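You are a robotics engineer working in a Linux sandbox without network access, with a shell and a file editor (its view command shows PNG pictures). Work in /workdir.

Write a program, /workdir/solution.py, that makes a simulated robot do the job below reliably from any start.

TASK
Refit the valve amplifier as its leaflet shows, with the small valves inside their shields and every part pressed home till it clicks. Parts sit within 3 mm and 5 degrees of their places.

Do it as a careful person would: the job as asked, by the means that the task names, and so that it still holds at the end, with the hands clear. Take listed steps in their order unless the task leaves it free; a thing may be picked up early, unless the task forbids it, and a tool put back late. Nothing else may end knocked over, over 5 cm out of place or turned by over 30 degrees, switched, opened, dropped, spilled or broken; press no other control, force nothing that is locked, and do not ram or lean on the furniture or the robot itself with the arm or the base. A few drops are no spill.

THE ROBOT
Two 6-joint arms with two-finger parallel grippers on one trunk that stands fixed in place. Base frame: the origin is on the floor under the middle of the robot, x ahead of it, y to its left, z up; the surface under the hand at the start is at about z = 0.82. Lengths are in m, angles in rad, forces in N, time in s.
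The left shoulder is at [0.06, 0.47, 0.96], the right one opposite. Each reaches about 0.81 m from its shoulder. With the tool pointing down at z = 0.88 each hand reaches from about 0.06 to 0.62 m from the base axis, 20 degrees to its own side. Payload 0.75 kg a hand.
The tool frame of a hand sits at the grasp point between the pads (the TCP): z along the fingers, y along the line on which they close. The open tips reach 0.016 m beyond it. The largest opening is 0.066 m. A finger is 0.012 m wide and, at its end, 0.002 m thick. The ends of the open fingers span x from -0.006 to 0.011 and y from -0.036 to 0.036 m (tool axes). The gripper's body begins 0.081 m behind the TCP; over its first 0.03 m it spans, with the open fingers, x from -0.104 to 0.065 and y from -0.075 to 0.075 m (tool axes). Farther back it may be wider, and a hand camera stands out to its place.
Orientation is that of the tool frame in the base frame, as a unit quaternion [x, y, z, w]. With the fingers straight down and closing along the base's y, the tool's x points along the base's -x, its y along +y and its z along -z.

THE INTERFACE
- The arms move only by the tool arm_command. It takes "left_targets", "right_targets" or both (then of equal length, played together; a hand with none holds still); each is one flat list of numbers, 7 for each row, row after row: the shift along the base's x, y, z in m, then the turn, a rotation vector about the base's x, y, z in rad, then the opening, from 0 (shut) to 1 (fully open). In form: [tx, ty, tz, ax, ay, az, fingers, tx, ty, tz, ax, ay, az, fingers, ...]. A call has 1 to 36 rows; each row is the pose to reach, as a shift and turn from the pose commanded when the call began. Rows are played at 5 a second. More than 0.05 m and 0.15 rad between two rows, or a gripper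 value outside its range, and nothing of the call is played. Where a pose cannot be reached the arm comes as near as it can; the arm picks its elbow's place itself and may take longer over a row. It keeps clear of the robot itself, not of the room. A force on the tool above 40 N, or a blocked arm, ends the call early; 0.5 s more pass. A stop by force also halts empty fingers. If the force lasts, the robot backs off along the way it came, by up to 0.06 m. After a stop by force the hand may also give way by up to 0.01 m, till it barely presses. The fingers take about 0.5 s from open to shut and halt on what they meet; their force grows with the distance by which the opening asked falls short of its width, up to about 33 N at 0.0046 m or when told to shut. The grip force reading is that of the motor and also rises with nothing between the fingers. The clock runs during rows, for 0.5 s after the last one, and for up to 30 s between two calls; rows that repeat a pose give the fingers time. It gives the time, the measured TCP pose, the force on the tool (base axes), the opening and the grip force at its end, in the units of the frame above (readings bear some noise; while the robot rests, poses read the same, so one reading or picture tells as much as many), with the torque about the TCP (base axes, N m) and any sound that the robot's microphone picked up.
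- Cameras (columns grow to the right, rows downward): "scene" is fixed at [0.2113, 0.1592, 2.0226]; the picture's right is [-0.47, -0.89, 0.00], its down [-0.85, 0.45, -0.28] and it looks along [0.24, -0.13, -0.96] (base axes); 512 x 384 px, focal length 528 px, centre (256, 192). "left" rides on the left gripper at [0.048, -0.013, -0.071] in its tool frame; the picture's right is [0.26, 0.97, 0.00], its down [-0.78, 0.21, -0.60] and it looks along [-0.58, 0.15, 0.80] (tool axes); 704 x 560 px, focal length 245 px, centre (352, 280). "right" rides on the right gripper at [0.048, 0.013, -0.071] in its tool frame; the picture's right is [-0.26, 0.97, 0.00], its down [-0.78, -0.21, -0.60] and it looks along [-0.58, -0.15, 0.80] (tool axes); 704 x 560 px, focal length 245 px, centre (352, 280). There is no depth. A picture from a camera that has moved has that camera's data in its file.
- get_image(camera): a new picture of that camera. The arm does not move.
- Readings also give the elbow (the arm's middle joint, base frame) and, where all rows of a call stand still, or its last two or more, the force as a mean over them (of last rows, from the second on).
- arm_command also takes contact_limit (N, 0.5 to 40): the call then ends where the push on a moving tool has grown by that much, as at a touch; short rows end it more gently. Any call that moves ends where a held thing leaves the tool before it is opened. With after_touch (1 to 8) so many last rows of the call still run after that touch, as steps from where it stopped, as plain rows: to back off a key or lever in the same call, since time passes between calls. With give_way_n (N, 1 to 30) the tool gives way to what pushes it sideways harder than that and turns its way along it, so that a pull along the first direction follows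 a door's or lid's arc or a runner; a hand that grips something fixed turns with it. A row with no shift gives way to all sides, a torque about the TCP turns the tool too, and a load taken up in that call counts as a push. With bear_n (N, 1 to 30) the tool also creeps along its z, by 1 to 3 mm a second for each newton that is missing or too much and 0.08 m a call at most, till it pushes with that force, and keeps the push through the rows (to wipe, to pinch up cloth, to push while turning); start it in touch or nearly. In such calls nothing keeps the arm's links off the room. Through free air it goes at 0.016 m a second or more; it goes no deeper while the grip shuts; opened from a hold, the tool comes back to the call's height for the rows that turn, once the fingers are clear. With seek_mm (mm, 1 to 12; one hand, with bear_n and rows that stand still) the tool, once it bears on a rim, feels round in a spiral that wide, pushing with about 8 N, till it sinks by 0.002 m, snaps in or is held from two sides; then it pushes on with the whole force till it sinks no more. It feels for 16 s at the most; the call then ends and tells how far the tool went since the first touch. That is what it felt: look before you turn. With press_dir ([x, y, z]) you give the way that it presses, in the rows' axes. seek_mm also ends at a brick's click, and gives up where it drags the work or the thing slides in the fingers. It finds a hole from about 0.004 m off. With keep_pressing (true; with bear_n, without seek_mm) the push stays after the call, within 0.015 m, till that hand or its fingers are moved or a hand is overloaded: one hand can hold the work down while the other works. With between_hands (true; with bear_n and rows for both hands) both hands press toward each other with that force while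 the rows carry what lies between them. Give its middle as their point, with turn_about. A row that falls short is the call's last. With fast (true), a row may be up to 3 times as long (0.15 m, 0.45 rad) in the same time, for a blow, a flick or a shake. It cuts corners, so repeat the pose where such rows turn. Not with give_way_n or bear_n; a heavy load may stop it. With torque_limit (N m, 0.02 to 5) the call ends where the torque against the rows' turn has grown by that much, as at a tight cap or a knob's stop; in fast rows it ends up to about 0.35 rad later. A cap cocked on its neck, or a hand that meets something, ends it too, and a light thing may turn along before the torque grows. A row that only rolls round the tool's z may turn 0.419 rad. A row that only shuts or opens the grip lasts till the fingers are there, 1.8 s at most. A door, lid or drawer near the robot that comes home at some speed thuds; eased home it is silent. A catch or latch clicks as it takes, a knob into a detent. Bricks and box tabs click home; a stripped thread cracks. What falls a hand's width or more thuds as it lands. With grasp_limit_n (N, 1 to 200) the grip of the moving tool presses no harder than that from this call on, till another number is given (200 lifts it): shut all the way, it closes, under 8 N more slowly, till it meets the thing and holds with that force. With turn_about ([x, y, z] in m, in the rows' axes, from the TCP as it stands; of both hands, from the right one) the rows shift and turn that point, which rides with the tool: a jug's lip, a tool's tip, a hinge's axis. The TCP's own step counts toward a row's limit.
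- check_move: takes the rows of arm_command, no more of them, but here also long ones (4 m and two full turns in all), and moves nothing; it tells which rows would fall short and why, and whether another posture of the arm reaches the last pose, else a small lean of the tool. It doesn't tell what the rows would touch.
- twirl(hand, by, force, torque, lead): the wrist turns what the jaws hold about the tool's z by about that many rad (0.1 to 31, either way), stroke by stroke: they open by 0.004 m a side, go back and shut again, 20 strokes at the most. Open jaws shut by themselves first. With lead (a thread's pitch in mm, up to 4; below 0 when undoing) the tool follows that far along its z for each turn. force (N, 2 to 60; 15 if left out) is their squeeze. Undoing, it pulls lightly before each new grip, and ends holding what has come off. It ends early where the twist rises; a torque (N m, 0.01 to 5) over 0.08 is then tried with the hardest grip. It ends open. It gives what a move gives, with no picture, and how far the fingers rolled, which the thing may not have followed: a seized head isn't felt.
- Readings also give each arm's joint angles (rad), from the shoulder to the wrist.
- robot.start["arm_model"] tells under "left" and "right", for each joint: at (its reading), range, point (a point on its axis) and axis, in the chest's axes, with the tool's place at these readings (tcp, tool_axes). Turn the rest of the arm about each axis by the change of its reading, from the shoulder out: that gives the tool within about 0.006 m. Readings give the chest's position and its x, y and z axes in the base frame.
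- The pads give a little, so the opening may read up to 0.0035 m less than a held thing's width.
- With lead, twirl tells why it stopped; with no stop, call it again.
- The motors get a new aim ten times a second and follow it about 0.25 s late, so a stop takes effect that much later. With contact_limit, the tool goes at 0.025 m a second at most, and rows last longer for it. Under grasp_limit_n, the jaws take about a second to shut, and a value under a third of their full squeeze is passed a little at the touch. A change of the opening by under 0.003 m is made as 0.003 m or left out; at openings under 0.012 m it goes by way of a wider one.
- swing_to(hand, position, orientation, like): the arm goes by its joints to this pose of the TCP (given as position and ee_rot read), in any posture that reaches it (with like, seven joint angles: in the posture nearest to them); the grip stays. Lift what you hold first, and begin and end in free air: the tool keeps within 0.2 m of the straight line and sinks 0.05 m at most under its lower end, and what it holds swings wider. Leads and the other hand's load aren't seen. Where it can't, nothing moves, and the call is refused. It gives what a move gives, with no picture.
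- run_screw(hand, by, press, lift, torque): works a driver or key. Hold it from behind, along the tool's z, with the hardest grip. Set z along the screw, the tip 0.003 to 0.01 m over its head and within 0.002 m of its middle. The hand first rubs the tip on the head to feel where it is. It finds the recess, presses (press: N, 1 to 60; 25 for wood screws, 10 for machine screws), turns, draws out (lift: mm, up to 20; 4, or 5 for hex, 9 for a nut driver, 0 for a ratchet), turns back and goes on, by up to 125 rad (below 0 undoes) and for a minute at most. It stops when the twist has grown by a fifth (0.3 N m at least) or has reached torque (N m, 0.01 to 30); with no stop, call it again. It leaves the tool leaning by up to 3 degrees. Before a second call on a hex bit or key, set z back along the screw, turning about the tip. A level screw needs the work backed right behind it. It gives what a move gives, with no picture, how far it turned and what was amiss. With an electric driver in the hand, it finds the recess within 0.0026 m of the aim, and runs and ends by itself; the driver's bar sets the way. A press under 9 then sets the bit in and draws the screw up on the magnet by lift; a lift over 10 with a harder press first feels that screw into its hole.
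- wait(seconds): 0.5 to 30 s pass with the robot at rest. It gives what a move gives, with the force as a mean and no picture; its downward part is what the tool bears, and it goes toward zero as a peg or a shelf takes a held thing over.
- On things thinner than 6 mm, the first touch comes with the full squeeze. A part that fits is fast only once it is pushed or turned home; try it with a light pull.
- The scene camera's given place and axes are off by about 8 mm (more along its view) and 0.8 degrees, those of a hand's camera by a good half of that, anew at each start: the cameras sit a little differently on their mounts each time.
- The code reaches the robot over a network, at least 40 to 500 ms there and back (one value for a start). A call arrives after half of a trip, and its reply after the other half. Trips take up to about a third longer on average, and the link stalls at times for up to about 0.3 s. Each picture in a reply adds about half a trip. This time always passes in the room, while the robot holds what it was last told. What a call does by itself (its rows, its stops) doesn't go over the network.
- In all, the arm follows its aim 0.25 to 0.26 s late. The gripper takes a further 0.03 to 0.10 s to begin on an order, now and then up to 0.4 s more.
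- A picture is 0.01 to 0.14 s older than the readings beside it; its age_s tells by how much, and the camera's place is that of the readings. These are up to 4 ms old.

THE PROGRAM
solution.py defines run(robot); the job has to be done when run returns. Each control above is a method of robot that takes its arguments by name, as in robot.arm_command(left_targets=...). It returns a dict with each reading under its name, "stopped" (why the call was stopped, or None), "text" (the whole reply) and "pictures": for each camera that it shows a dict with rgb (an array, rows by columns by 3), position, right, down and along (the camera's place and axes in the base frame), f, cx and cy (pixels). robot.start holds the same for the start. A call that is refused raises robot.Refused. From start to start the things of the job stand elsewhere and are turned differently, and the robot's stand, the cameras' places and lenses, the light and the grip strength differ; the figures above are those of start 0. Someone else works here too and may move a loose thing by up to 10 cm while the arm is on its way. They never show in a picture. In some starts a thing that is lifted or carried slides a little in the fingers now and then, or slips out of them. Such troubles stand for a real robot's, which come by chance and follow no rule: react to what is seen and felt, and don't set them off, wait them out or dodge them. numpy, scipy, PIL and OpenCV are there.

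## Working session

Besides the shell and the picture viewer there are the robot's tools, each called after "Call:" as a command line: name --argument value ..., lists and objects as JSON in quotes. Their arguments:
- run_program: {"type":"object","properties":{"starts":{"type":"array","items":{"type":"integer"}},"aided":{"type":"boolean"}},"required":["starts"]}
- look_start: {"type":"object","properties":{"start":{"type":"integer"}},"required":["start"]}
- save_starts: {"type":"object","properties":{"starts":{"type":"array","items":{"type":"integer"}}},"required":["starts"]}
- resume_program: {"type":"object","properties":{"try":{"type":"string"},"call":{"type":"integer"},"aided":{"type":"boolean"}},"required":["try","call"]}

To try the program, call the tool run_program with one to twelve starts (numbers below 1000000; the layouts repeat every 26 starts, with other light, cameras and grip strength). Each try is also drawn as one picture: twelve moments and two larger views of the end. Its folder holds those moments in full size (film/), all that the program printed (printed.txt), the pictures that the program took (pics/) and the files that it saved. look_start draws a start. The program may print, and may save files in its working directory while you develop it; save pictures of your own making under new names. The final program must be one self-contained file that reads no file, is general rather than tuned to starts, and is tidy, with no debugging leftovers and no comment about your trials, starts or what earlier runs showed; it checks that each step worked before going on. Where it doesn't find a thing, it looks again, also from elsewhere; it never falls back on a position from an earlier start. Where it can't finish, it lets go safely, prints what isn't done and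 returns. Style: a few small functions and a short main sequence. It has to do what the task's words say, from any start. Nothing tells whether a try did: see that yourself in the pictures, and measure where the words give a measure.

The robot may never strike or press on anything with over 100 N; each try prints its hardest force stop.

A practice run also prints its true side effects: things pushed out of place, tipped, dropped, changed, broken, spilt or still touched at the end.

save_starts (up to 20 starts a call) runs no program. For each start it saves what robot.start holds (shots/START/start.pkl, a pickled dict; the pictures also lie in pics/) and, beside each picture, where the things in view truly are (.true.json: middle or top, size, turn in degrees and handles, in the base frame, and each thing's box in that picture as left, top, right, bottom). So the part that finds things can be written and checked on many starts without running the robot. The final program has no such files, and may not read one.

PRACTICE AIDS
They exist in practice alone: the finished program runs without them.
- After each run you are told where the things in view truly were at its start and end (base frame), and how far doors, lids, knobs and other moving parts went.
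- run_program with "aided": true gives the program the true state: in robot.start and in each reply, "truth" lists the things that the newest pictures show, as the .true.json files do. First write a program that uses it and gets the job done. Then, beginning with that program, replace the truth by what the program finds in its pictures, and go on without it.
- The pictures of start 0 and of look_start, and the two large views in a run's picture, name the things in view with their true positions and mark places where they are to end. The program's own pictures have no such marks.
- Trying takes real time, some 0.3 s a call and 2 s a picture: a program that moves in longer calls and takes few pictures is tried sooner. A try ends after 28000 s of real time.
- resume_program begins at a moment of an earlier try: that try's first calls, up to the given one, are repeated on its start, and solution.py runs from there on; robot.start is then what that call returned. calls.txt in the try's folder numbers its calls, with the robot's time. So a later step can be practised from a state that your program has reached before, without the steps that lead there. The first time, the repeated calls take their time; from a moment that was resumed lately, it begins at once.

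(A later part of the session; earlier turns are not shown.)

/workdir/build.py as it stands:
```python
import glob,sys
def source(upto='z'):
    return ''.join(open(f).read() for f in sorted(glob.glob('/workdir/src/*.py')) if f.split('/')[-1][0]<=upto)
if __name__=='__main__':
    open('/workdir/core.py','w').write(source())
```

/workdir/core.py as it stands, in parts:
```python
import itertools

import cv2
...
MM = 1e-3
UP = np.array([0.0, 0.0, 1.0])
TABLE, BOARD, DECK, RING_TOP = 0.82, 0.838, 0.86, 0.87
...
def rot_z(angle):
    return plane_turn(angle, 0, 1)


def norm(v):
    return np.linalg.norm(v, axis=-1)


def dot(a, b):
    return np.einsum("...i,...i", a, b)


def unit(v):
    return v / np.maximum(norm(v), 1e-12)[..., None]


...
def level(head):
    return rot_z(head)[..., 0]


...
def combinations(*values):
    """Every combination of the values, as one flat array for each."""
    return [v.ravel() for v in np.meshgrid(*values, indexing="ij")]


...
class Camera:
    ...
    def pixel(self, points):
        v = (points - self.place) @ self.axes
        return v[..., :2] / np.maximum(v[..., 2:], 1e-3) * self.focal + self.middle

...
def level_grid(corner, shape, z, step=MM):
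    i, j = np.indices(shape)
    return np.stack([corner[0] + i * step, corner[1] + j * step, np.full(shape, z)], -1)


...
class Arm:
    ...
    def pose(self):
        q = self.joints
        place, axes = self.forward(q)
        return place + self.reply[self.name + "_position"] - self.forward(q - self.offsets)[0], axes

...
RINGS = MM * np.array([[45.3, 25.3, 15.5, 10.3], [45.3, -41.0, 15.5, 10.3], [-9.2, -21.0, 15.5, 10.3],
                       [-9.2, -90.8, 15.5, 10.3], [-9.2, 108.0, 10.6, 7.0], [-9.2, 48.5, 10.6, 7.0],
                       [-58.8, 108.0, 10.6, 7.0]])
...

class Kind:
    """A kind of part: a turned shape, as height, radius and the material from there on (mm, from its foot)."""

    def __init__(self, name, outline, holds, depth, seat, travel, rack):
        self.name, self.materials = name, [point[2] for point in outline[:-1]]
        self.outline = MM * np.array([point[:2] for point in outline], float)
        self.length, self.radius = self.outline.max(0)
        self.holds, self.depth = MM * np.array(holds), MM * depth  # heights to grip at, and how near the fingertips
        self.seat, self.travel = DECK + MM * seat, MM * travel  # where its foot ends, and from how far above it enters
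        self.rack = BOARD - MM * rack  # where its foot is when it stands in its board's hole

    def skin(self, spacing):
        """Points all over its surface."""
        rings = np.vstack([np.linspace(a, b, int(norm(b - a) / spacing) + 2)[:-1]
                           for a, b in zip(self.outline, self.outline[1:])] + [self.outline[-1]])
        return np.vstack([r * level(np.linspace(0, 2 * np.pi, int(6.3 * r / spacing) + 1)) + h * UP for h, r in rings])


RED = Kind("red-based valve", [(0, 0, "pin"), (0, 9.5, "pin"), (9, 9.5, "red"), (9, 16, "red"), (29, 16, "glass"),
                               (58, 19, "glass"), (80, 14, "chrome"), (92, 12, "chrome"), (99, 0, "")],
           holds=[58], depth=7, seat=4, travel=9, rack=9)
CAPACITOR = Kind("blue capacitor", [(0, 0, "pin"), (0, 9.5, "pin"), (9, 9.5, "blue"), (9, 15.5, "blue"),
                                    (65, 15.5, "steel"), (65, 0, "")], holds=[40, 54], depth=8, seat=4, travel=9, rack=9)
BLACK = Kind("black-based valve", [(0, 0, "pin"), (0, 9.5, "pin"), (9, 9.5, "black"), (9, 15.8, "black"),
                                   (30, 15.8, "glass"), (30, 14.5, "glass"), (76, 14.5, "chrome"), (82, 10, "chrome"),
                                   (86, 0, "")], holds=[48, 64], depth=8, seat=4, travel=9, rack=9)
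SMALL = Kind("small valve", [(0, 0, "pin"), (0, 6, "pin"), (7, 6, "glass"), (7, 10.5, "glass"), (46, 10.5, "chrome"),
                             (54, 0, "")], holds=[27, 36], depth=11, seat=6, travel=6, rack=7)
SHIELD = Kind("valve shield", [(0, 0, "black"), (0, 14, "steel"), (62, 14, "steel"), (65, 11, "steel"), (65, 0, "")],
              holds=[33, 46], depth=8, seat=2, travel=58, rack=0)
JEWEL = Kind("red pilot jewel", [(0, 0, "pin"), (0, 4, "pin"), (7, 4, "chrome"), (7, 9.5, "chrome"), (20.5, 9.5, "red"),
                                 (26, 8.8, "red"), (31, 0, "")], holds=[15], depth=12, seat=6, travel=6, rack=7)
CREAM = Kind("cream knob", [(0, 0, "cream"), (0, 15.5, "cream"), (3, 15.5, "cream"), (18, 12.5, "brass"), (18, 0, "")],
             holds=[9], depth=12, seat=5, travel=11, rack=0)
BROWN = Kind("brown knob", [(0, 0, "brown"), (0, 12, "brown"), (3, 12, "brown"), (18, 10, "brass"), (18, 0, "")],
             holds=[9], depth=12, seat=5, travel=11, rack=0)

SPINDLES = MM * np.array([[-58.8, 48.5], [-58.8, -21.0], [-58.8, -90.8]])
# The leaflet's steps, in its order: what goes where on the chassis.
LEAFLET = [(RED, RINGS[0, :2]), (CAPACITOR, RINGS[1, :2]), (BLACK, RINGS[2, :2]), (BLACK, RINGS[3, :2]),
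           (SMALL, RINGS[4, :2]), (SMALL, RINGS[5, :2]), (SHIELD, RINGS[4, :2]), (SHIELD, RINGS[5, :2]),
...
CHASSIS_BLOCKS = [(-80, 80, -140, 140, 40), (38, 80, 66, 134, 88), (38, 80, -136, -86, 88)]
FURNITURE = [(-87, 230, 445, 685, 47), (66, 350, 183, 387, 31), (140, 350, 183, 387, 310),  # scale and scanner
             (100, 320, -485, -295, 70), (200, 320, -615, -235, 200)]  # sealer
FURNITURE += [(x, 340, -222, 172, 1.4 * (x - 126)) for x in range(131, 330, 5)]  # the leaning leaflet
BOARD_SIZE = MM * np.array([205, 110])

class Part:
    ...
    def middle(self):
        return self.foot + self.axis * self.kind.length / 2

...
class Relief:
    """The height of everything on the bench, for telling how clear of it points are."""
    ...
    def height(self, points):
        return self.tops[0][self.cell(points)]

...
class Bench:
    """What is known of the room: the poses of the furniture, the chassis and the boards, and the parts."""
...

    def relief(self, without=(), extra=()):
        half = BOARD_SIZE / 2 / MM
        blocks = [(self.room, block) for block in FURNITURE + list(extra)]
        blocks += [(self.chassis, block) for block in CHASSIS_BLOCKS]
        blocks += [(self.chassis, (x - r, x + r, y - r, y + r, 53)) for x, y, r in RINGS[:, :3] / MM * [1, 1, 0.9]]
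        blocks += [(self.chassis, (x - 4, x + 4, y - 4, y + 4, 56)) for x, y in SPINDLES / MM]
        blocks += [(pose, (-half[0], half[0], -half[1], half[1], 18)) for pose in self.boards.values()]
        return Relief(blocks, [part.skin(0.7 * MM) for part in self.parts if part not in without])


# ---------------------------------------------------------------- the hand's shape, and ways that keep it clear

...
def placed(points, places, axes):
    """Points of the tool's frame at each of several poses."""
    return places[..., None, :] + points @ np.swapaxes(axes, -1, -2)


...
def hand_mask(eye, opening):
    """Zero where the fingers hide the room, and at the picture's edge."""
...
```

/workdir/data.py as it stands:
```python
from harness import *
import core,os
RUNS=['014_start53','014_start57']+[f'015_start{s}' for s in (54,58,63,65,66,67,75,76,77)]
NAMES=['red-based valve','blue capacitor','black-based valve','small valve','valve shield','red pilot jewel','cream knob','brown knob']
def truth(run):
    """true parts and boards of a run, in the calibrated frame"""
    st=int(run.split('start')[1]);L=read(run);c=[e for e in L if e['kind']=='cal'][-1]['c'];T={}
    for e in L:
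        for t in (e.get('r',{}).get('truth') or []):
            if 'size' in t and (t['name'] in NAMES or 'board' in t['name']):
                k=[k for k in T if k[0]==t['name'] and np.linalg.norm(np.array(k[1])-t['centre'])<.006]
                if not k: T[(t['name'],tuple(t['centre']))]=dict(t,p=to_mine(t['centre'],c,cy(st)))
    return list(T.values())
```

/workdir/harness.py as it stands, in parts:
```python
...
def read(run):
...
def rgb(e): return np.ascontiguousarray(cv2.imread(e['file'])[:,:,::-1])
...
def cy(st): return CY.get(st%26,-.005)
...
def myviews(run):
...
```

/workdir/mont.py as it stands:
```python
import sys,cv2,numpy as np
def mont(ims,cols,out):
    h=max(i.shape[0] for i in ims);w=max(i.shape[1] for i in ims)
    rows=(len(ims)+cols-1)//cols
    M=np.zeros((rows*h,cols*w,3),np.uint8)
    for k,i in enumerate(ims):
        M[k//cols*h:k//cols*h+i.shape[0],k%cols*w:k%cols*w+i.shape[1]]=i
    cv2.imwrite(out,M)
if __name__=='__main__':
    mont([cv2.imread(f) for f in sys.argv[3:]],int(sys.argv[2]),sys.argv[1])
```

View /workdir/v/a.png

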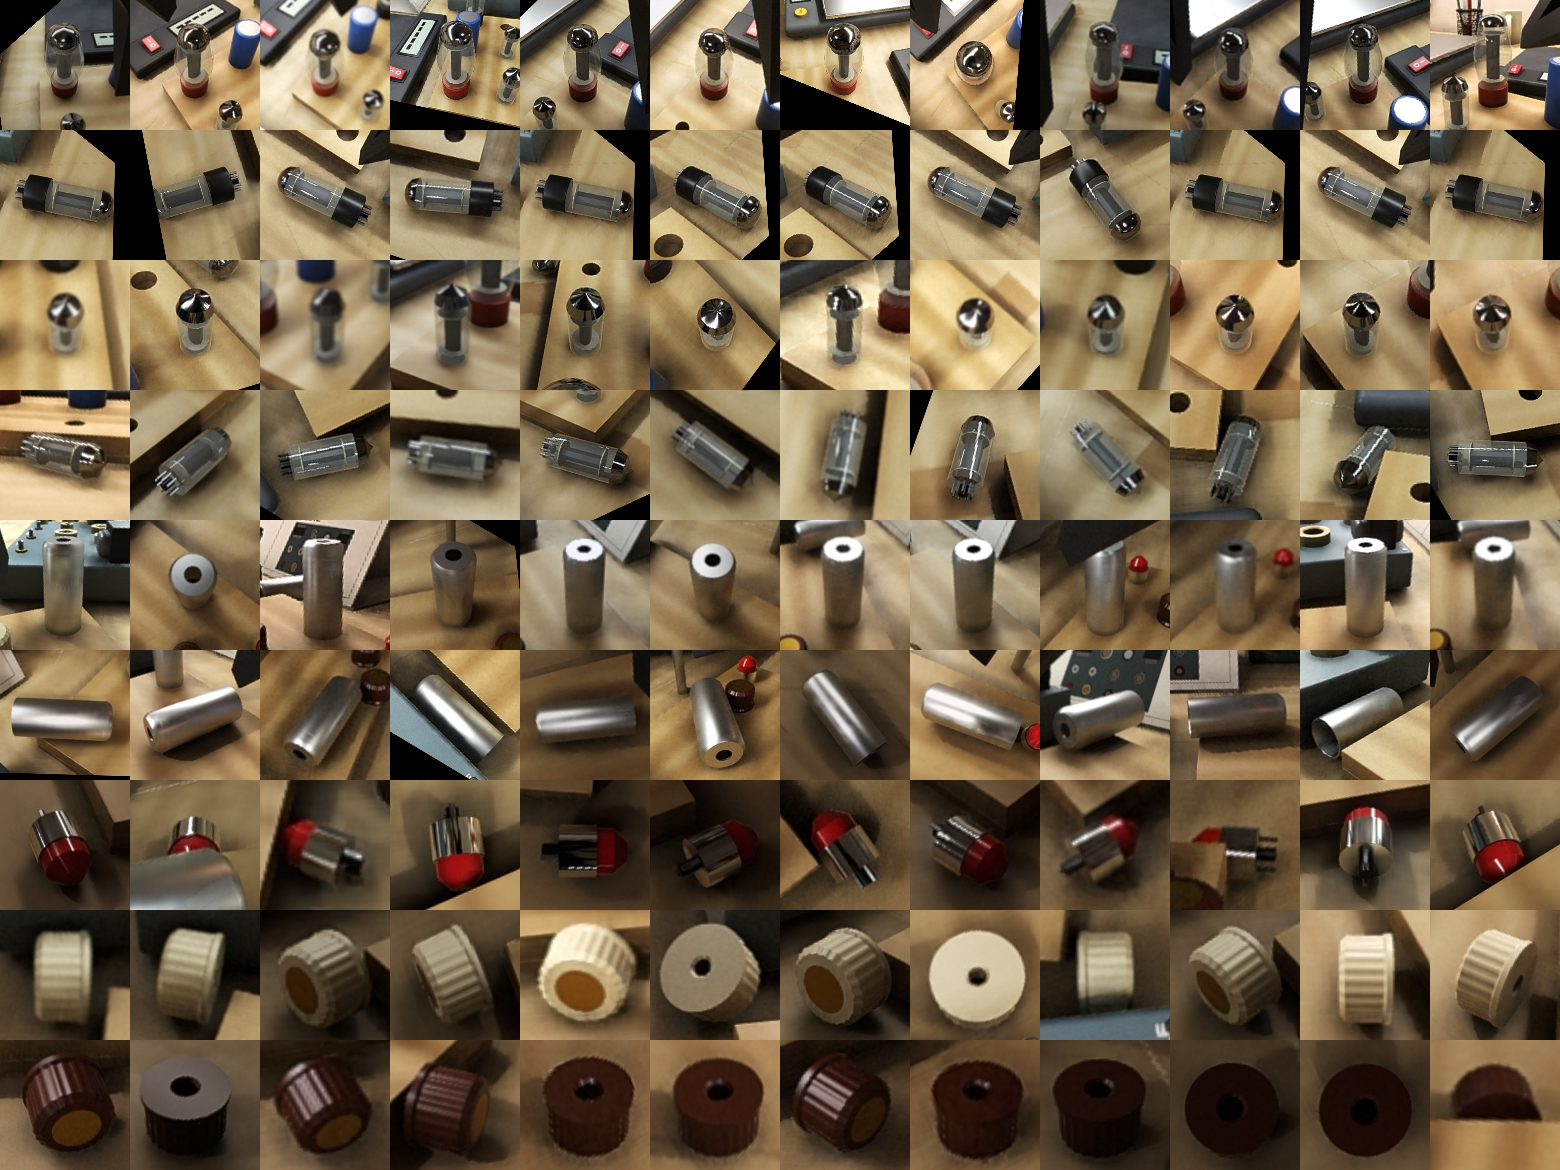

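```bash
cd /workdir; python - <<'E'
s=open('/workdir/src/d_world.py').read()
old=s[s.index('class Kind:'):s.index('SPINDLES =')]
new='''class Kind:
    """A kind of part. Its outline is turned about its axis: height, radius and the material from there on (mm)."""

    def __init__(self, name, outline, holds, depth, seat, travel, rack=0, anode=None):
        self.name = name
        self.pieces = [(MM * np.array(a[:2]), MM * np.array(b[:2]), a[2]) for a, b in zip(outline, outline[1:])]
        self.length, self.radius = MM * np.max([point[:2] for point in outline], 0)
        if anode:
            self.pieces.append((MM * np.array(anode[0]), MM * np.array(anode[1]), "anode"))
        self.holds, self.depth = MM * np.array(holds), MM * depth  # heights to grip at, and how near the fingertips
        self.seat, self.travel = DECK + MM * seat, MM * travel  # where its foot ends, and from how far above it enters
        self.rack = MM * rack  # how deep it stands in its board

    @functools.cache
    def skin(self, spacing):
        """Points all over its surface."""
        rings = np.vstack([np.linspace(a, b, int(norm(b - a) / spacing) + 2) for a, b, _ in self.pieces])
        return np.vstack([r * level(np.linspace(0, 2 * np.pi, int(6.3 * r / spacing) + 1)) + h * UP for h, r in rings])


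RED = Kind("red-based valve",
           [(0, 0, "chrome"), (0, 9, "chrome"), (9, 9, "red"), (9, 16, "red"), (29, 16, "glass"), (29.1, 14.5, "glass"),
            (58, 19, "glass"), (82, 14, "chrome"), (93, 11, "chrome"), (99, 0)],
           anode=[(35, 7), (78, 7)], holds=[58], depth=7, seat=4, travel=9, rack=9)
CAPACITOR = Kind("blue capacitor",
                 [(0, 0, "chrome"), (0, 9, "chrome"), (9, 9, "blue"), (9, 15.5, "blue"), (65, 15.5, "blue"),
                  (65, 12, "steel"), (65, 0)], holds=[40, 54], depth=8, seat=4, travel=9, rack=9)
BLACK = Kind("black-based valve",
             [(0, 0, "chrome"), (0, 9, "chrome"), (9, 9, "black"), (9, 15.8, "black"), (30, 15.8, "glass"),
              (30.1, 14.5, "glass"), (73, 14.5, "chrome"), (82, 10, "chrome"), (86, 0)],
             anode=[(36, 7.5), (68, 7.5)], holds=[48, 64], depth=8, seat=4, travel=9, rack=9)
SMALL = Kind("small valve",
             [(0, 0, "chrome"), (0, 6, "chrome"), (7, 6, "glass"), (7, 10.5, "glass"), (42, 10.5, "chrome"),
              (48, 8, "chrome"), (54, 0)], anode=[(14, 5), (37, 5)], holds=[27, 36], depth=11, seat=6, travel=6, rack=7)
SHIELD = Kind("valve shield",
              [(0, 0, "hollow"), (0, 14, "steel"), (61, 14, "steel"), (65, 11, "steel"), (65, 4.5, "black"), (65, 0)],
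              holds=[33, 46], depth=8, seat=2, travel=58)
JEWEL = Kind("red pilot jewel",
             [(0, 0, "chrome"), (0, 3, "chrome"), (7, 3, "chrome"), (7, 9.5, "chrome"), (20.5, 9.5, "red"),
              (26, 8.8, "red"), (31, 0)], holds=[15], depth=12, seat=6, travel=6, rack=7)
CREAM = Kind("cream knob",
             [(0, 0, "black"), (0, 3.3, "cream"), (0, 15.5, "cream"), (15, 14.5, "cream"), (18, 12.5, "cream"),
              (18, 9, "brass"), (18, 0)], holds=[9], depth=12, seat=5, travel=11)
BROWN = Kind("brown knob",
             [(0, 0, "black"), (0, 3.3, "brown"), (0, 12, "brown"), (15, 11, "brown"), (18, 9.5, "brown"),
              (18, 7, "brass"), (18, 0)], holds=[9], depth=12, seat=5, travel=11)

'''
s=s.replace(old,new)
old=s[s.index('    def relief(self, without'):s.index('# ---------------------------------------------------------------- the hand')]
new='''    def fixtures(self):
        """The furniture and the chassis, each block with its pose."""
        return [(self.room, block) for block in FURNITURE] + [(self.chassis, block) for block in CHASSIS_BLOCKS]

    def relief(self, without=(), extra=()):
        blocks = self.fixtures() + [(self.room, block) for block in extra]
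        blocks += [(self.chassis, (x - r, x + r, y - r, y + r, 53)) for x, y, r in RINGS[:, :3] / MM * [1, 1, 0.9]]
        blocks += [(self.chassis, (x - 4, x + 4, y - 4, y + 4, 56)) for x, y in SPINDLES / MM]
        blocks += [(pose, BOARD_BLOCK) for pose in self.boards.values()]
        return Relief(blocks, [part.skin(0.7 * MM) for part in self.parts if part not in without])


'''
s=s.replace(old,new).replace("BOARD_SIZE = MM * np.array([205, 110])","BOARD_BLOCK = (-55, 55, -102.5, 102.5, 18)")
s=s.replace("FURNITURE += [(x, 340, -222, 172, 1.4 * (x - 126)) for x in range(131, 330, 5)]","FURNITURE += [(x, 340, -222, 172, 1.4 * (x - 120)) for x in (131, 141, 152, 165, 180, 200, 225, 255, 290)]")
open('/workdir/src/d_world.py','w').write(s)
s=open('/workdir/src/a_geom.py').read()
s=s.replace("import itertools\n","import functools\nimport itertools\n")
open('/workdir/src/a_geom.py','w').write(s)
E
cat > src/f_sight.py <<'E'


# ---------------------------------------------------------------- what a picture says

# Brightness, warmth and redness beside the wood's: their means, then their spreads.
MATERIALS = {
    "chrome": (-0.9, -0.4, 0.1, 0.9, 0.25, 0.1), "steel": (0, -0.45, 0.1, 0.6, 0.2, 0.07),
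    "hollow": (-1, -0.35, 0.1, 0.8, 0.2, 0.1), "glass": (-0.3, -0.35, 0.05, 0.5, 0.2, 0.07),
    "anode": (-0.6, -0.5, 0.1, 0.4, 0.15, 0.06), "black": (-1.6, -0.5, 0.1, 0.6, 0.25, 0.12),
    "red": (-0.9, 0.9, 1.3, 0.5, 0.5, 0.5), "blue": (-0.5, -1.7, 0.1, 0.5, 0.4, 0.2),
    "cream": (0.2, -0.3, -0.03, 0.45, 0.12, 0.06), "brown": (-1.4, 0.1, 0.6, 0.5, 0.3, 0.25),
    "brass": (-0.3, 0.7, -0.4, 0.5, 0.35, 0.25)}
WOOD = [(0, 0, 0, 0.3, 0.08, 0.04), (-0.7, -0.05, 0.04, 0.5, 0.12, 0.06)]
PAINTS = [(-0.3, -0.8, 0, 0.6, 0.2, 0.1), (-0.8, -0.55, 0.1, 1.0, 0.2, 0.1), (0.2, -0.3, 0, 0.5, 0.2, 0.08)]
SIGHT_ANGLES = np.linspace(0.01, np.pi - 0.01, 46)


def likelihood(colours, material):
    mean, spread = np.array(material, np.float32).reshape(2, 3)
    gaps = (colours - mean) / spread
    return (1 + dot(gaps, gaps) / 6) ** -4.5 / spread.prod()


def block_depth(camera, rays, pose, block):
    """How far along the view each ray enters a block."""
    turn, bounds = rot_z(pose[2]), MM * np.array([block[:2], block[2:4], (-9, block[4])])
    start = (camera.place - [pose[0], pose[1], TABLE]) @ turn
    along = np.moveaxis(rays @ turn, -1, 0) + 1e-9
    crossings = [(bounds[k, :, None, None] - start[k]) / along[k] for k in range(3)]
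    enters, leaves = np.max([c.min(0) for c in crossings], 0), np.min([c.max(0) for c in crossings], 0)
    return np.where((enters < leaves) & (enters > 0), enters, np.inf)


class View(Camera):
    """A calibrated picture with the evidence in it."""

    def __init__(self, camera, mask):
        super().__init__(camera.place, camera.axes, camera.focal, camera.rgb)
        self.mask = mask

    def shows(self, points):
        return self.sample(self.mask, points[None])[0] > 0

    def logarithm(self):
        return np.log(cv2.GaussianBlur(self.rgb.astype(np.float32), (0, 0), 0.8) + 8)

    def find_edges(self):
        """The edges' strength times the cosine and sine of twice their normal's angle."""
        dx, dy = (cv2.Sobel(self.logarithm(), -1, *order, scale=1 / 8) for order in ((1, 0), (0, 1)))
        doubled = np.stack([dot(dx, dx) - dot(dy, dy), 2 * dot(dx, dy)], -1)
        strength = np.sqrt(norm(doubled)) + 1e-6
        crest = (strength / cv2.dilate(strength, np.ones((3, 3)))) ** 3
        edges = doubled * (self.mask * crest / strength / (strength + 0.06))[..., None]
        self.edges = [(127 * cv2.GaussianBlur(edges, (0, 0), blur)).astype(np.int8) for blur in (0.6, 2.0)]

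    def colours(self, bench):
        """Sets how far off the solid things are; gives each pixel's colour, and whether it ought to show wood."""
        size = self.rgb.shape[1::-1]
        rays = self.ray(np.stack(np.meshgrid(*[np.arange(1.5, n, 4) for n in size]), -1))
        table = (self.place[2] - TABLE) / np.maximum(-rays[..., 2], 1e-3)
        wood = np.min([table] + [block_depth(self, rays, pose, BOARD_BLOCK) for pose in bench.boards.values()], 0)
        fixed = np.min([block_depth(self, rays, *fixture) for fixture in bench.fixtures()], 0)
        self.depth = np.minimum(wood, fixed).astype(np.float32)
        across = self.place[0] + rays[..., 0] * wood - bench.room[0]
        wooden = ((wood < fixed) & (wood < 0.7) & (abs(across + 0.09) < 0.27)).astype(np.uint8)
        wooden = cv2.resize(cv2.erode(wooden, np.ones((2, 2))), size, interpolation=cv2.INTER_NEAREST) > 0
        colours = self.logarithm() @ np.array([[1 / 3, 1, 1], [1 / 3, 0, -2], [1 / 3, -1, 1]], np.float32)
        sample = colours[wooden & (self.mask > 0)]
        return colours - (np.median(sample, 0) if len(sample) > 2000 else np.float32([4.8, 0.7, -0.1])), wooden

    def study(self, bench):
        """Sets how much likelier each material is at each pixel than the background."""
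        colours, wooden = self.colours(bench)
        colours, wooden = colours[::2, ::2], wooden[::2, ::2]
        background = np.mean([likelihood(colours, wood) for wood in WOOD], 0)
        background += ~wooden * np.mean([likelihood(colours, paint) for paint in PAINTS], 0)
        odds = [np.log((likelihood(colours, material) + 0.5) / (background + 0.5)) for material in MATERIALS.values()]
        self.odds = (127 * np.tanh(np.array(odds) / 2.5)).astype(np.int8)

    def without(self, parts):
        """The same view with these parts blanked out."""
        view = copy.copy(self)
        view.mask = self.mask.copy()
        for part in parts:
            skin = part.skin(4 * MM)
            if np.all((skin - self.place) @ self.axes[:, 2] > 0.01):
                cv2.fillConvexPoly(view.mask, cv2.convexHull(self.pixel(skin).astype(np.int32)), 0)
        return view

    def locate(self, points):
        """The points' pixels, their rows and columns, and whether nothing hides them."""
        v = (points - self.place.astype(np.float32)) @ self.axes.astype(np.float32)
        pixels = v[..., :2] / np.maximum(v[..., 2:], 1e-3) * np.float32(self.focal) + self.middle.astype(np.float32)
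        columns, rows = (np.clip(pixels[..., k] + 0.5, 0, self.mask.shape[1 - k] - 1).astype(int) for k in range(2))
        return pixels, rows, columns, (self.mask[rows, columns] > 0) & (v[..., 2] < self.depth[rows >> 2, columns >> 2] + 0.003)


def look(arm):
    return View(arm.look(), hand_mask(arm.eye, arm.width + MM))


@functools.cache
def appearance(kind, count=96):
    """For each angle between its axis and the line of sight: points on its faces with their materials and area,
    and points on its contours with their directions and length. The eye is in the x-z plane."""
    heights = np.arange(0, kind.length, 0.2 * MM)
    opaque = np.max([np.interp(heights, (a[0], b[0]), (a[1], b[1]), 0, 0)
                     for a, b, material in kind.pieces if material != "glass"], 0)
    around = np.linspace(0, 2 * np.pi, 48, endpoint=False)
    faces, rims, sides = [], [], []
    for a, b, material in kind.pieces:
        count_along, (dh, dr) = int(norm(b - a) / (1.5 * MM)) + 1, unit(b - a)
        piece = norm(b - a) / count_along
        for h, r in a + (b - a) * (np.arange(count_along)[:, None] + 0.5) / count_along:
            faces += [(*(r * out + h * UP), *(dh * out - dr * UP), piece * r * around[1], list(MATERIALS).index(material))
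                      for out in level(around)]
            sides += [(h, r, dh, dr, piece)] * int(dh > 0.05)
        rims += [(*(a[1] * out + a[0] * UP), *np.cross(UP, out), a[1] * around[1]) for out in level(around)]
    faces, rims, (h, r, dh, dr, piece) = np.array(faces), np.array(rims), np.tile(np.array(sides).T, 2)

    def sampled(rows, weights, eye):
        ray = rows[:, None, :3] + unit(eye - rows[:, None, :3]) * MM * np.array([1.5, 3, 5, 8, 12, 17, 24, 33, 45, 60])[:, None]
        hidden = np.any(norm(ray[..., :2]) < np.interp(ray[..., 2], heights, opaque, 0, 0) - 0.3 * MM, 1)
        total = np.cumsum(weights * ~hidden)
        return rows[np.searchsorted(total, (np.arange(count) + 0.5) / count * total[-1])], total[-1]

    table = []
    for angle in SIGHT_ANGLES:
        eye = 0.16 * np.array([np.sin(angle), 0, np.cos(angle)]) + kind.length / 2 * UP
        cosine = (r + dr * (eye[2] - h) / dh) / eye[0]
        out = level(np.arccos(np.clip(cosine, -1, 1)) * np.repeat([1, -1], len(h) // 2))
        lines = np.vstack([rims, np.c_[r[:, None] * out + h[:, None] * UP, dr[:, None] * out + dh[:, None] * UP,
                                       piece * (abs(cosine) < 1)]])
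        face, area = sampled(faces, faces[:, 6] * dot(faces[:, 3:6], unit(eye - faces[:, :3])).clip(0), eye)
        line, length = sampled(lines, lines[:, 6] * norm(np.cross(lines[:, 3:6], unit(eye - lines[:, :3]))), eye)
        table.append((np.vstack([face[:, :3], line[:, :3], line[:, :3] + MM * line[:, 3:6]]), face[:, 7], area, length))
    points, materials, area, length = map(np.array, zip(*table))
    return points.astype(np.float32), materials.astype(int), area / MM ** 2, length / MM


def evidence(view, kind, middles, axes, coarse=False):
    """For poses of a part: the support from colours and from edges in one view, and the most that each could be."""
    points, materials, area, length = appearance(kind)
    sight = view.place - middles
    which = np.rint(np.arccos(dot(unit(sight), axes).clip(-1, 1)) / np.pi * (len(SIGHT_ANGLES) - 1)).astype(int)
    across = unit(np.cross(axes, sight))
    frames = np.stack([np.cross(across, axes), across, axes], 1).astype(np.float32)
    feet = (middles - axes * kind.length / 2).astype(np.float32)
    pixels, rows, columns, seen = view.locate(feet[:, None] + points[which] @ frames)
    face, line, ahead = (slice(k * materials.shape[1], (k + 1) * materials.shape[1]) for k in range(3))
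    colour = view.odds[materials[which], rows[:, face] >> 1, columns[:, face] >> 1] * seen[:, face]
    dx, dy = np.moveaxis(pixels[:, ahead] - pixels[:, line], -1, 0)
    edges = view.edges[coarse][rows[:, line], columns[:, line]]
    edge = (edges[..., 0] * (dy * dy - dx * dx) - edges[..., 1] * (2 * dx * dy)) / (dx * dx + dy * dy + 1e-6) * seen[:, line]
    weight = np.minimum(0.18 / norm(sight), 1.2) ** 2
    return weight * np.array([area[which] * colour.mean(1) / 127, length[which] * edge.mean(1) / 127,
                              area[which] * seen[:, face].mean(1), length[which] * seen[:, line].mean(1)])
E
sed -i 's/^import functools/import copy\nimport functools/' src/a_geom.py; python build.py
cat > t.py <<'E'
from data import *
from core import *
from mont import mont
t0=time.time()
for k in (RED,CAPACITOR,BLACK,SMALL,SHIELD,JEWEL,CREAM,BROWN): appearance(k)
print(time.time()-t0)
# boards: edge map on their plane
ims=[]
for run in RUNS[:6]:
    V=[v for v in myviews(run) if v['tag']=='survey'];c=V[0]['c']
    for h,s in(('left',1),('right',-1)):
        G=level_grid((c[0]-.16,c[1]+s*.3-.18),(300,360),BOARD);acc=0;n=0
        for v in V:
            if v['h']!=h: continue
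            w=v['view'];im=w.sample(w.logarithm(),G);m=w.sample(w.mask,G)
            m=cv2.erode(m,np.ones((3,3)))
            dx,dy=(cv2.Sobel(im,-1,*o,scale=1/8) for o in((1,0),(0,1)))
            d=np.stack([dot(dx,dx)-dot(dy,dy),2*dot(dx,dy)],-1);st=np.sqrt(norm(d))+1e-6
            acc=acc+d*(m/st/(st+.03))[...,None];n=n+m
        E=acc/(n+1.)[...,None];ims.append(np.dstack([(norm(E)*400).clip(0,255).astype(np.uint8)]*3)[::-1,::-1])
mont(ims,4,'v/a.png')
E
python t.py
```

```text
1.1155335903167725
```

View /workdir/v/a.png

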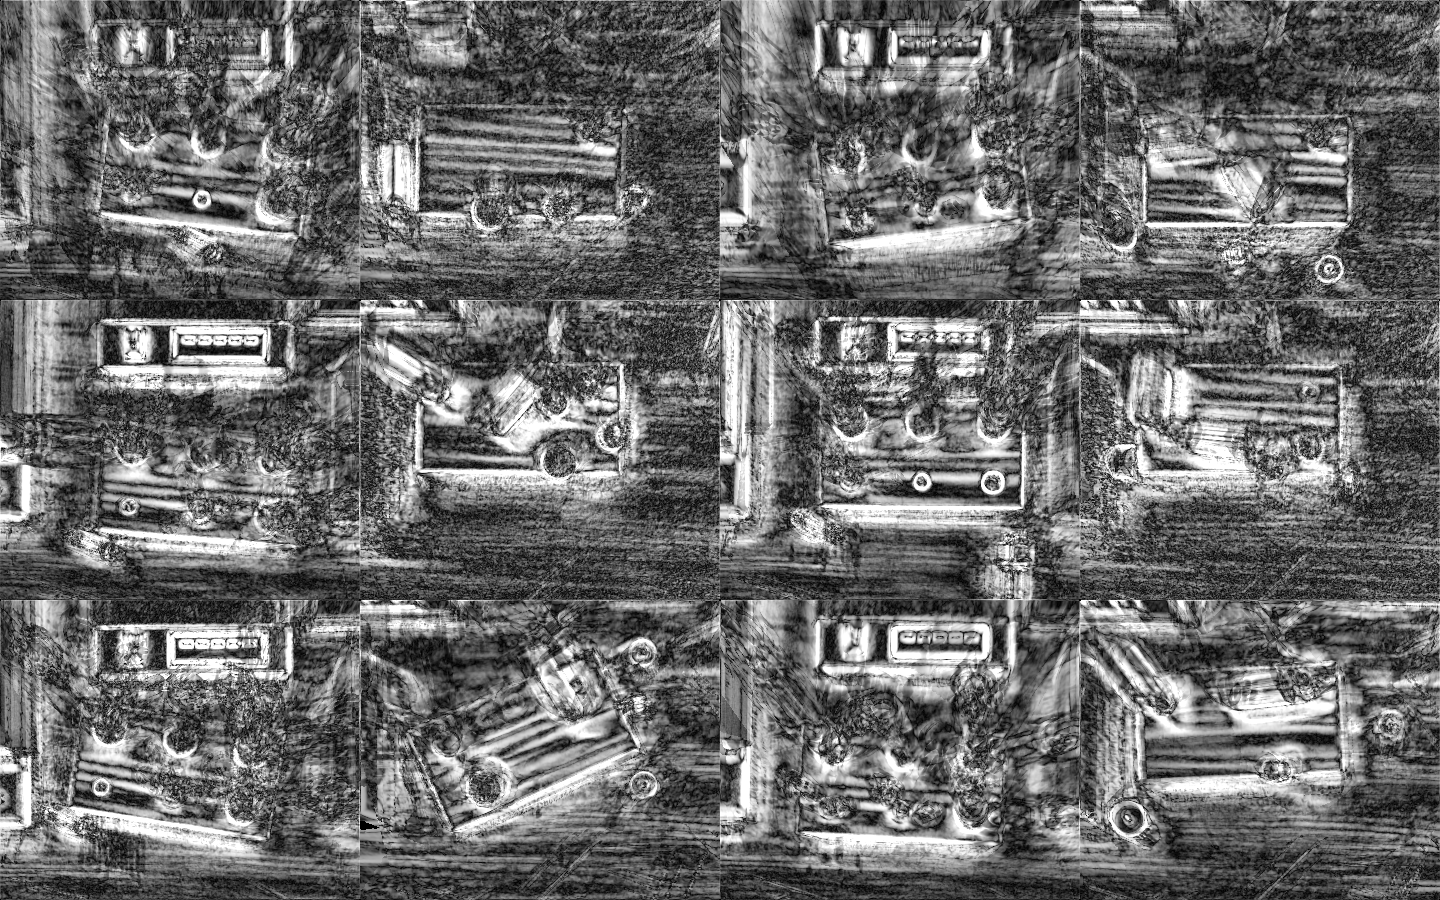

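```bash
cd /workdir; python - <<'E'
s=open('/workdir/src/f_sight.py').read()
s=s.replace('''    dx, dy = np.moveaxis(pixels[:, ahead] - pixels[:, line], -1, 0)
    edges = view.edges[coarse][rows[:, line], columns[:, line]]
    edge = (edges[..., 0] * (dy * dy - dx * dx) - edges[..., 1] * (2 * dx * dy)) / (dx * dx + dy * dy + 1e-6) * seen[:, line]
''','''    edge = view.edge_along(rows[:, line], columns[:, line], pixels[:, ahead] - pixels[:, line], coarse) * seen[:, line]
''').replace("length[which] * edge.mean(1) / 127","length[which] * edge.mean(1)")
s=s.replace('''

def look(arm):''','''
    def edge_along(self, rows, columns, directions, coarse):
        """Up to 1 where an edge runs in the given direction, down to -1 where one runs across it."""
        (dx, dy), (cosine, sine) = np.moveaxis(directions, -1, 0), np.moveaxis(self.edges[coarse][rows, columns], -1, 0)
        return (cosine * (dy * dy - dx * dx) - sine * (2 * dx * dy)) / (127 * (dx * dx + dy * dy) + 1e-6)


def look(arm):''')
open('/workdir/src/f_sight.py','w').write(s)
E
cat > src/g_find.py <<'E'


# ---------------------------------------------------------------- finding the boards and the parts

def in_batches(score, poses):
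    return np.concatenate([score(poses[first:first + 1500]) for first in range(0, len(poses), 1500)])


def climb(score, starts, spread, rounds, tries=48):
    """Improves each of several starts by trying ever closer round the best of the last tries."""
    rng, middles = np.random.default_rng(0), np.array(starts, float)
    spreads = np.broadcast_to(spread, middles.shape)
    for _ in range(rounds):
        trials = middles[:, None] + spreads[:, None] * rng.normal(size=(len(middles), tries, middles.shape[1]))
        scores = in_batches(score, trials.reshape(-1, middles.shape[1])).reshape(-1, tries)
        best = np.take_along_axis(trials, np.argsort(-scores)[:, :tries // 6, None], 1)
        spreads = 0.35 * spreads + 0.65 * np.sqrt(np.mean((best - middles[:, None]) ** 2, 1))
        middles = best.mean(1)
    return middles


def best_apart(poses, scores, count, scale):
    """The best poses, leaving out those near a better one."""
    chosen, scores = [], scores.copy()
    while len(chosen) < count and np.isfinite(scores.max()):
        chosen.append(poses[np.argmax(scores)])
        scores[norm((poses - chosen[-1]) / scale) < 1] = -np.inf
    return np.array(chosen)


def board_score(views, poses, coarse):
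    """The support for a board's upper edges, and for the lower ones that face each camera."""
    half = MM * np.array(BOARD_BLOCK[1:4:2] + (0,))
    normals = np.repeat(level(np.arange(4) * np.pi / 2), [12, 8, 12, 8], 0)
    shares = np.concatenate([np.linspace(-0.94, 0.94, n) for n in (12, 8, 12, 8)])
    alongs, turns = np.cross(UP, normals), rot_z(poses[:, 2])
    rim = placed((normals + shares[:, None] * alongs) * half, poses * [1, 1, 0], turns)
    normals, alongs, score = normals @ np.swapaxes(turns, 1, 2), alongs @ np.swapaxes(turns, 1, 2), 0
    for view in views:
        for z, weight in ((BOARD, 1), (TABLE, 0.5 * (dot(normals, unit(view.place - rim - TABLE * UP)) > 0.15))):
            pixels, rows, columns, seen = view.locate(rim + z * UP)
            edge = view.edge_along(rows, columns, view.pixel(rim + z * UP + MM * alongs) - pixels, coarse)
            score = score + np.mean(edge * seen * weight, 1)
    return score


def find_board(views, fixed, middle, span):
    """A board's pose near this one; fixed is the relief without boards and parts."""
    poses = middle + np.array(combinations(*[np.arange(-s, s, step) for s, step in zip(span, (0.006, 0.006, 0.06))])).T
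    corners = MM * np.array(combinations([-48, 48], [-95, 0, 95], [0])).T
    poses = poses[fixed.height(placed(corners, poses * [1, 1, 0], rot_z(poses[:, 2]))).max(1) < TABLE + MM]
    rough, fine = (functools.partial(board_score, views, coarse=coarse) for coarse in (True, False))
    poses = best_apart(poses, in_batches(rough, poses), 20, [0.01, 0.01, 0.1])
    poses = climb(fine, climb(rough, poses, [0.003, 0.003, 0.03], 3), [0.001, 0.001, 0.01], 4)
    return poses[np.argmax(fine(poses))], np.sort(fine(poses))[::-1], poses[np.argsort(-fine(poses))]
E
python build.py
cat > t.py <<'E'
from data import *
from core import *
for run in RUNS:
    V=[v for v in myviews(run) if v['tag']=='survey'];c=V[0]['c'];T=truth(run);b=Bench(c);fixed=b.relief();B={}
    for h,s,name in(('left',1,'valve board'),('right',-1,'knob board')):
        W=[v['view'] for v in V if v['h']==h];t0=time.time()
        for w in W: w.find_edges();w.colours(b)
        t1=time.time()
        p,sc,P=find_board(W,fixed,c+[-.02,s*.3,0],(.08,.07,.55));B[h]=p
        t=[t for t in T if t['name']==name][0];far=norm((P-p)/[.004,.004,.05])>1
        print(run,h,(p[:2]-t['p'][:2])*1000,f"{np.degrees(p[2]-c[2])-t['yaw']-90:.1f}",sc[0].round(2),sc[far][:1],(P[far][0]-p)*1000,f'{t1-t0:.1f} {time.time()-t1:.1f}')
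    pickle.dump(B,open(f'runs/{run}/boards.pkl','wb'))
E
python t.py
```

```text
014_start53 left [-1.52  1.52] 0.9 1.65 [1.29] [ 4.7  43.92 -0.96] 0.4 0.9
014_start53 right [-3.87  0.43] 0.0 1.39 [1.31] [-12.11   0.    -9.33] 0.4 1.3
014_start57 left [-7.87  0.84] -0.5 1.52 [1.45] [ 4.91  1.01 21.6 ] 0.3 1.0
014_start57 right [-0.79  0.53] -0.3 1.68 [1.22] [-11.7    0.01   0.42] 0.3 1.2
015_start54 left [55.41  3.2 ] 3.4 1.12 [1.09] [ 0.21 17.45  2.99] 0.3 1.0
015_start54 right [-3.26  0.21] 0.5 1.36 [1.06] [  0.45 -12.47  -8.45] 0.3 1.2
015_start58 left [-1.64  3.26] 0.2 1.65 [1.3] [-0.03 43.8   2.28] 0.3 1.0
015_start58 right [ 3.75 -5.68] -7.4 1.16 [1.16] [ -8.37   6.07 140.08] 0.3 1.3
015_start63 left [ 2.12 18.17] 0.0 1.21 [1.19] [-11.02  -0.83 -18.7 ] 0.3 0.9
015_start63 right [-2.53  0.01] -0.6 1.3 [0.94] [11.6   5.44  2.63] 0.3 1.2
015_start65 left [55.02 -0.6 ] 0.1 1.12 [1.09] [ 1.68 19.72 18.92] 0.3 0.9
015_start65 right [-7.91  0.46] -0.5 1.23 [1.08] [ -3.3   -2.43 -56.56] 0.3 1.2
015_start66 left [-1.91  0.67] -0.1 1.55 [1.26] [ -0.54 -20.72  -5.9 ] 0.3 0.9
015_start66 right [-2.07 -0.25] -0.2 1.64 [1.14] [ 11.55  -2.91 -33.88] 0.3 1.3
015_start67 left [-4.45 44.8 ] 1.0 1.48 [1.36] [  2.26 -44.26 -10.9 ] 0.3 0.9
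015_start67 right [-1.92 -1.04] -0.6 1.68 [1.13] [ 12.06  -1.84 -42.18] 0.3 1.2
015_start75 left [-14.71  -1.49] 0.4 1.29 [1.13] [6.37 1.37 8.23] 0.3 0.9
015_start75 right [-4.19  0.43] 0.5 1.89 [1.42] [-0.28 11.12  3.66] 0.3 1.1
015_start76 left [-1.83  0.95] 0.0 1.34 [1.17] [-0.35 45.78  7.26] 0.3 0.9
015_start76 right [-3.63 -0.22] 0.1 1.96 [1.33] [-9.35  0.11 -1.8 ] 0.3 1.3
015_start77 left [51.79  0.38] 0.0 1.23 [1.19] [-55.01   0.97   8.18] 0.3 0.9
015_start77 right [-3.44 -0.17] 0.7 1.41 [1.23] [-8.29  0.3  -4.19] 0.3 1.2
```

```bash
cd /workdir; cat > t.py <<'E'
from data import *
from core import *
from mont import mont
ims=[]
for run in RUNS[:3]+RUNS[3:6]:
    V=[v for v in myviews(run) if v['tag']=='survey'];c=V[0]['c'];T=truth(run)
    for h,s,name in(('left',1,'valve board'),('right',-1,'knob board')):
        t=[t for t in T if t['name']==name][0];yaw=np.radians(t['yaw']+90)+c[2]
        x,y=np.meshgrid(np.arange(90,-90,-.6),np.arange(140,-140,-.7),indexing='ij')
        G=np.stack([x,y,0*x],-1)*MM@rot_z(yaw).T+[t['p'][0],t['p'][1],BOARD];acc=[]
        for v in V:
            if v['h']!=h: continue
            w=v['view'];im=w.sample(w.logarithm(),G);m=w.sample(w.mask,G)>0;im[~m]=np.nan;acc.append(im-np.nanmedian(im)+4.6)
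        im=np.exp(np.nan_to_num(np.nanmedian(acc,0))).clip(0,255).astype(np.uint8)[:,:,::-1].copy()
        for a in(-55,55):
            for b_ in(-102.5,102.5): cv2.drawMarker(im,(int((140-b_)/.7),int((90-a)/.6)),(0,255,0),cv2.MARKER_CROSS,9)
        ims.append(im)
print(t)
mont(ims,4,'v/a.png')
E
python t.py 2>/dev/null
```

```text
{'name': 'knob board', 'centre': [0.602, -0.386, 0.829], 'size': [0.205, 0.11, 0.018], 'yaw': -86.0, 'tilt': 0, 'foot_top_z': [0.82, 0.838], 'p': array([ 0.6 , -0.39,  0.83])}
```

View /workdir/v/a.png

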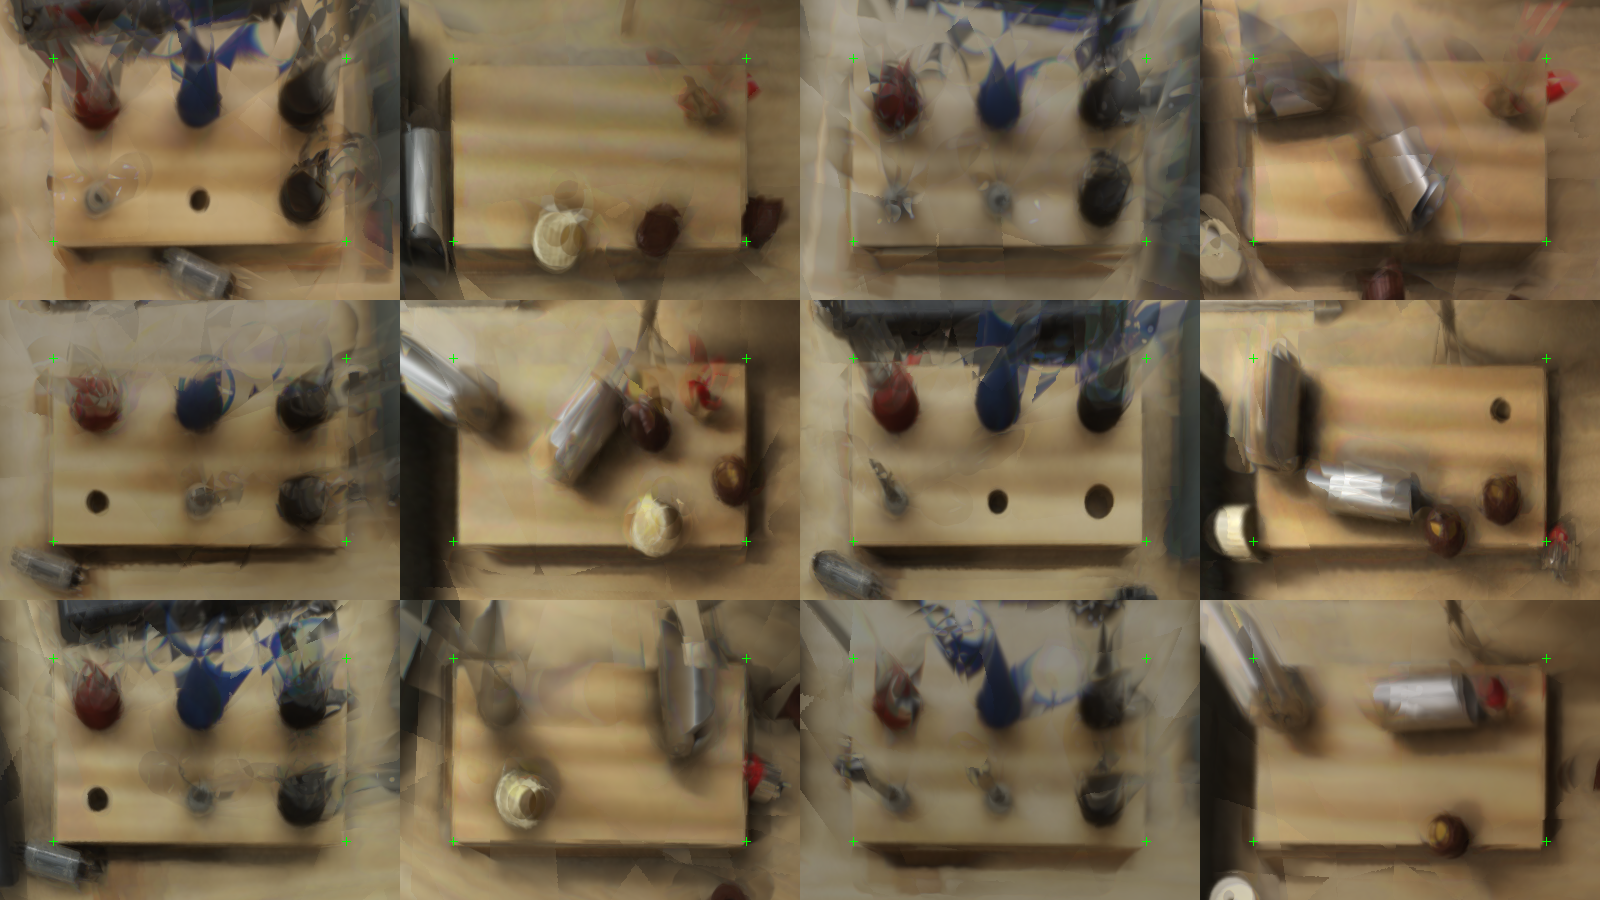

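```bash
cd /workdir; cat >> data.py <<'E'
KINDS={k.name:k for k in (core.RED,core.CAPACITOR,core.BLACK,core.SMALL,core.SHIELD,core.JEWEL,core.CREAM,core.BROWN)}
def load(run,tags=None):
    V=[v for v in myviews(run) if v['tag'] is not None and v['h']!='scene' and (tags is None or v['tag']==tags)];c=V[0]['c'];T=truth(run);b=core.Bench(c)
    for t in T:
        if 'board' in t['name']: b.boards['left' if 'valve' in t['name'] else 'right']=np.r_[t['p'][:2],np.radians(t['yaw']+90)+c[2]]
    for v in V: v['view'].find_edges();v['view'].study(b)
    return V,b,[t for t in T if t['name'] in KINDS]
E
cat > t.py <<'E'
from data import *
from core import *
R={}
for run in RUNS:
    V,b,T=load(run);s=run+' '
    for h in('left','right'):
        D=[]
        for t in T:
            k=KINDS[t['name']]
            if t['tilt'] not in(0,180) or (t['p'][1]>b.room[1])!=(h=='left'): continue
            ax=UP*(1 if t['tilt']==0 else -1);W=[v['view'] for v in V if v['h']==h]
            def sc(P,coarse): 
                e=sum(evidence(w,k,P,np.tile(ax,(len(P),1)),coarse) for w in W);return e[0]+6*e[1]
            p=climb(lambda P:sc(P,False),climb(lambda P:sc(P,True),[t['p']],.002,3),.001,5)[0]
            D.append((p-t['p'])*1000);R.setdefault(t['name'],[]).append(D[-1])
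        s+=f'{h} {np.mean(D,0)} sd {np.std(D,0)} '
    print(s,f'{np.degrees(b.room[2]):.2f}',(b.room[:2]-[.58,cy(int(run[-2:]))])*1000)
for k,v in R.items(): print(k,np.mean(v,0))
E
time python t.py
```

```text
014_start53 left [-0.34  1.32 -1.22] sd [0.29 0.3  1.14] right [-2.26  1.63 -1.42] sd [0.22 0.28 0.27]  0.03 [ 3.79 -0.82]
014_start57 left [-0.73  0.45 -1.44] sd [0.24 0.41 1.27] right [-0.39  1.13 -0.96] sd [0.19 0.3  0.49]  0.02 [-2.43 -0.59]
015_start54 left [-1.24  0.93 -1.5 ] sd [0.44 0.29 0.84] right [-0.66  1.65 -1.85] sd [0.22 0.25 0.33]  -0.59 [ 0.98 -3.16]
015_start58 left [-0.6   2.08 -0.94] sd [0.49 0.35 0.7 ] right [-1.59  1.8  -2.9 ] sd [0.28 0.06 0.29]  -0.71 [ 0.39 -6.12]
015_start63 left [-0.17  0.89 -1.25] sd [0.32 0.25 0.7 ] right [-1.26  0.67 -1.53] sd [0.55 0.38 0.67]  0.57 [1.53 4.08]
015_start65 left [-0.18  0.36 -1.36] sd [0.18 0.43 0.82] right [-1.04  2.94 -2.03] sd [0.23 0.3  0.54]  -0.58 [-1.24 -7.82]
015_start66 left [-0.48 -0.35 -1.31] sd [0.24 0.34 0.83] right [-0.76  1.46 -1.06] sd [0.26 0.23 0.26]  0.56 [-0.13  5.29]
015_start67 left [-0.54  0.96 -1.3 ] sd [0.27 0.51 1.11] right [-0.16  1.14 -0.97] sd [1.   0.69 1.49]  0.20 [2.03 1.11]
015_start75 left [-1.79  0.03 -1.96] sd [0.39 0.26 0.75] right [-2.51  1.3  -1.82] sd [0.34 0.09 0.74]  -0.36 [ 4.3  -0.82]
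015_start76 left [-1.36  0.85 -1.26] sd [0.3  0.27 0.49] right [-1.23  0.72 -1.7 ] sd [0.49 0.24 0.67]  -0.06 [ 3.67 -0.05]
015_start77 left [-0.93 -0.03 -1.98] sd [0.28 0.4  1.28] right [-0.68  0.85 -1.31] sd [0.17 0.44 0.45]  -0.44 [-3.24 -1.28]
red-based valve [-1.    0.55 -0.61]
blue capacitor [-0.63  0.78 -2.55]
black-based valve [-0.81  0.74 -1.84]
small valve [-0.65  0.44 -0.66]
red pilot jewel [-1.29  1.32 -1.76]
cream knob [-1.08  1.69 -0.84]
brown knob [-1.09  1.35 -1.9 ]
valve shield [-0.63  1.03 -0.82]
real	0m46.569s
user	0m44.685s
sys	0m0.869s
```

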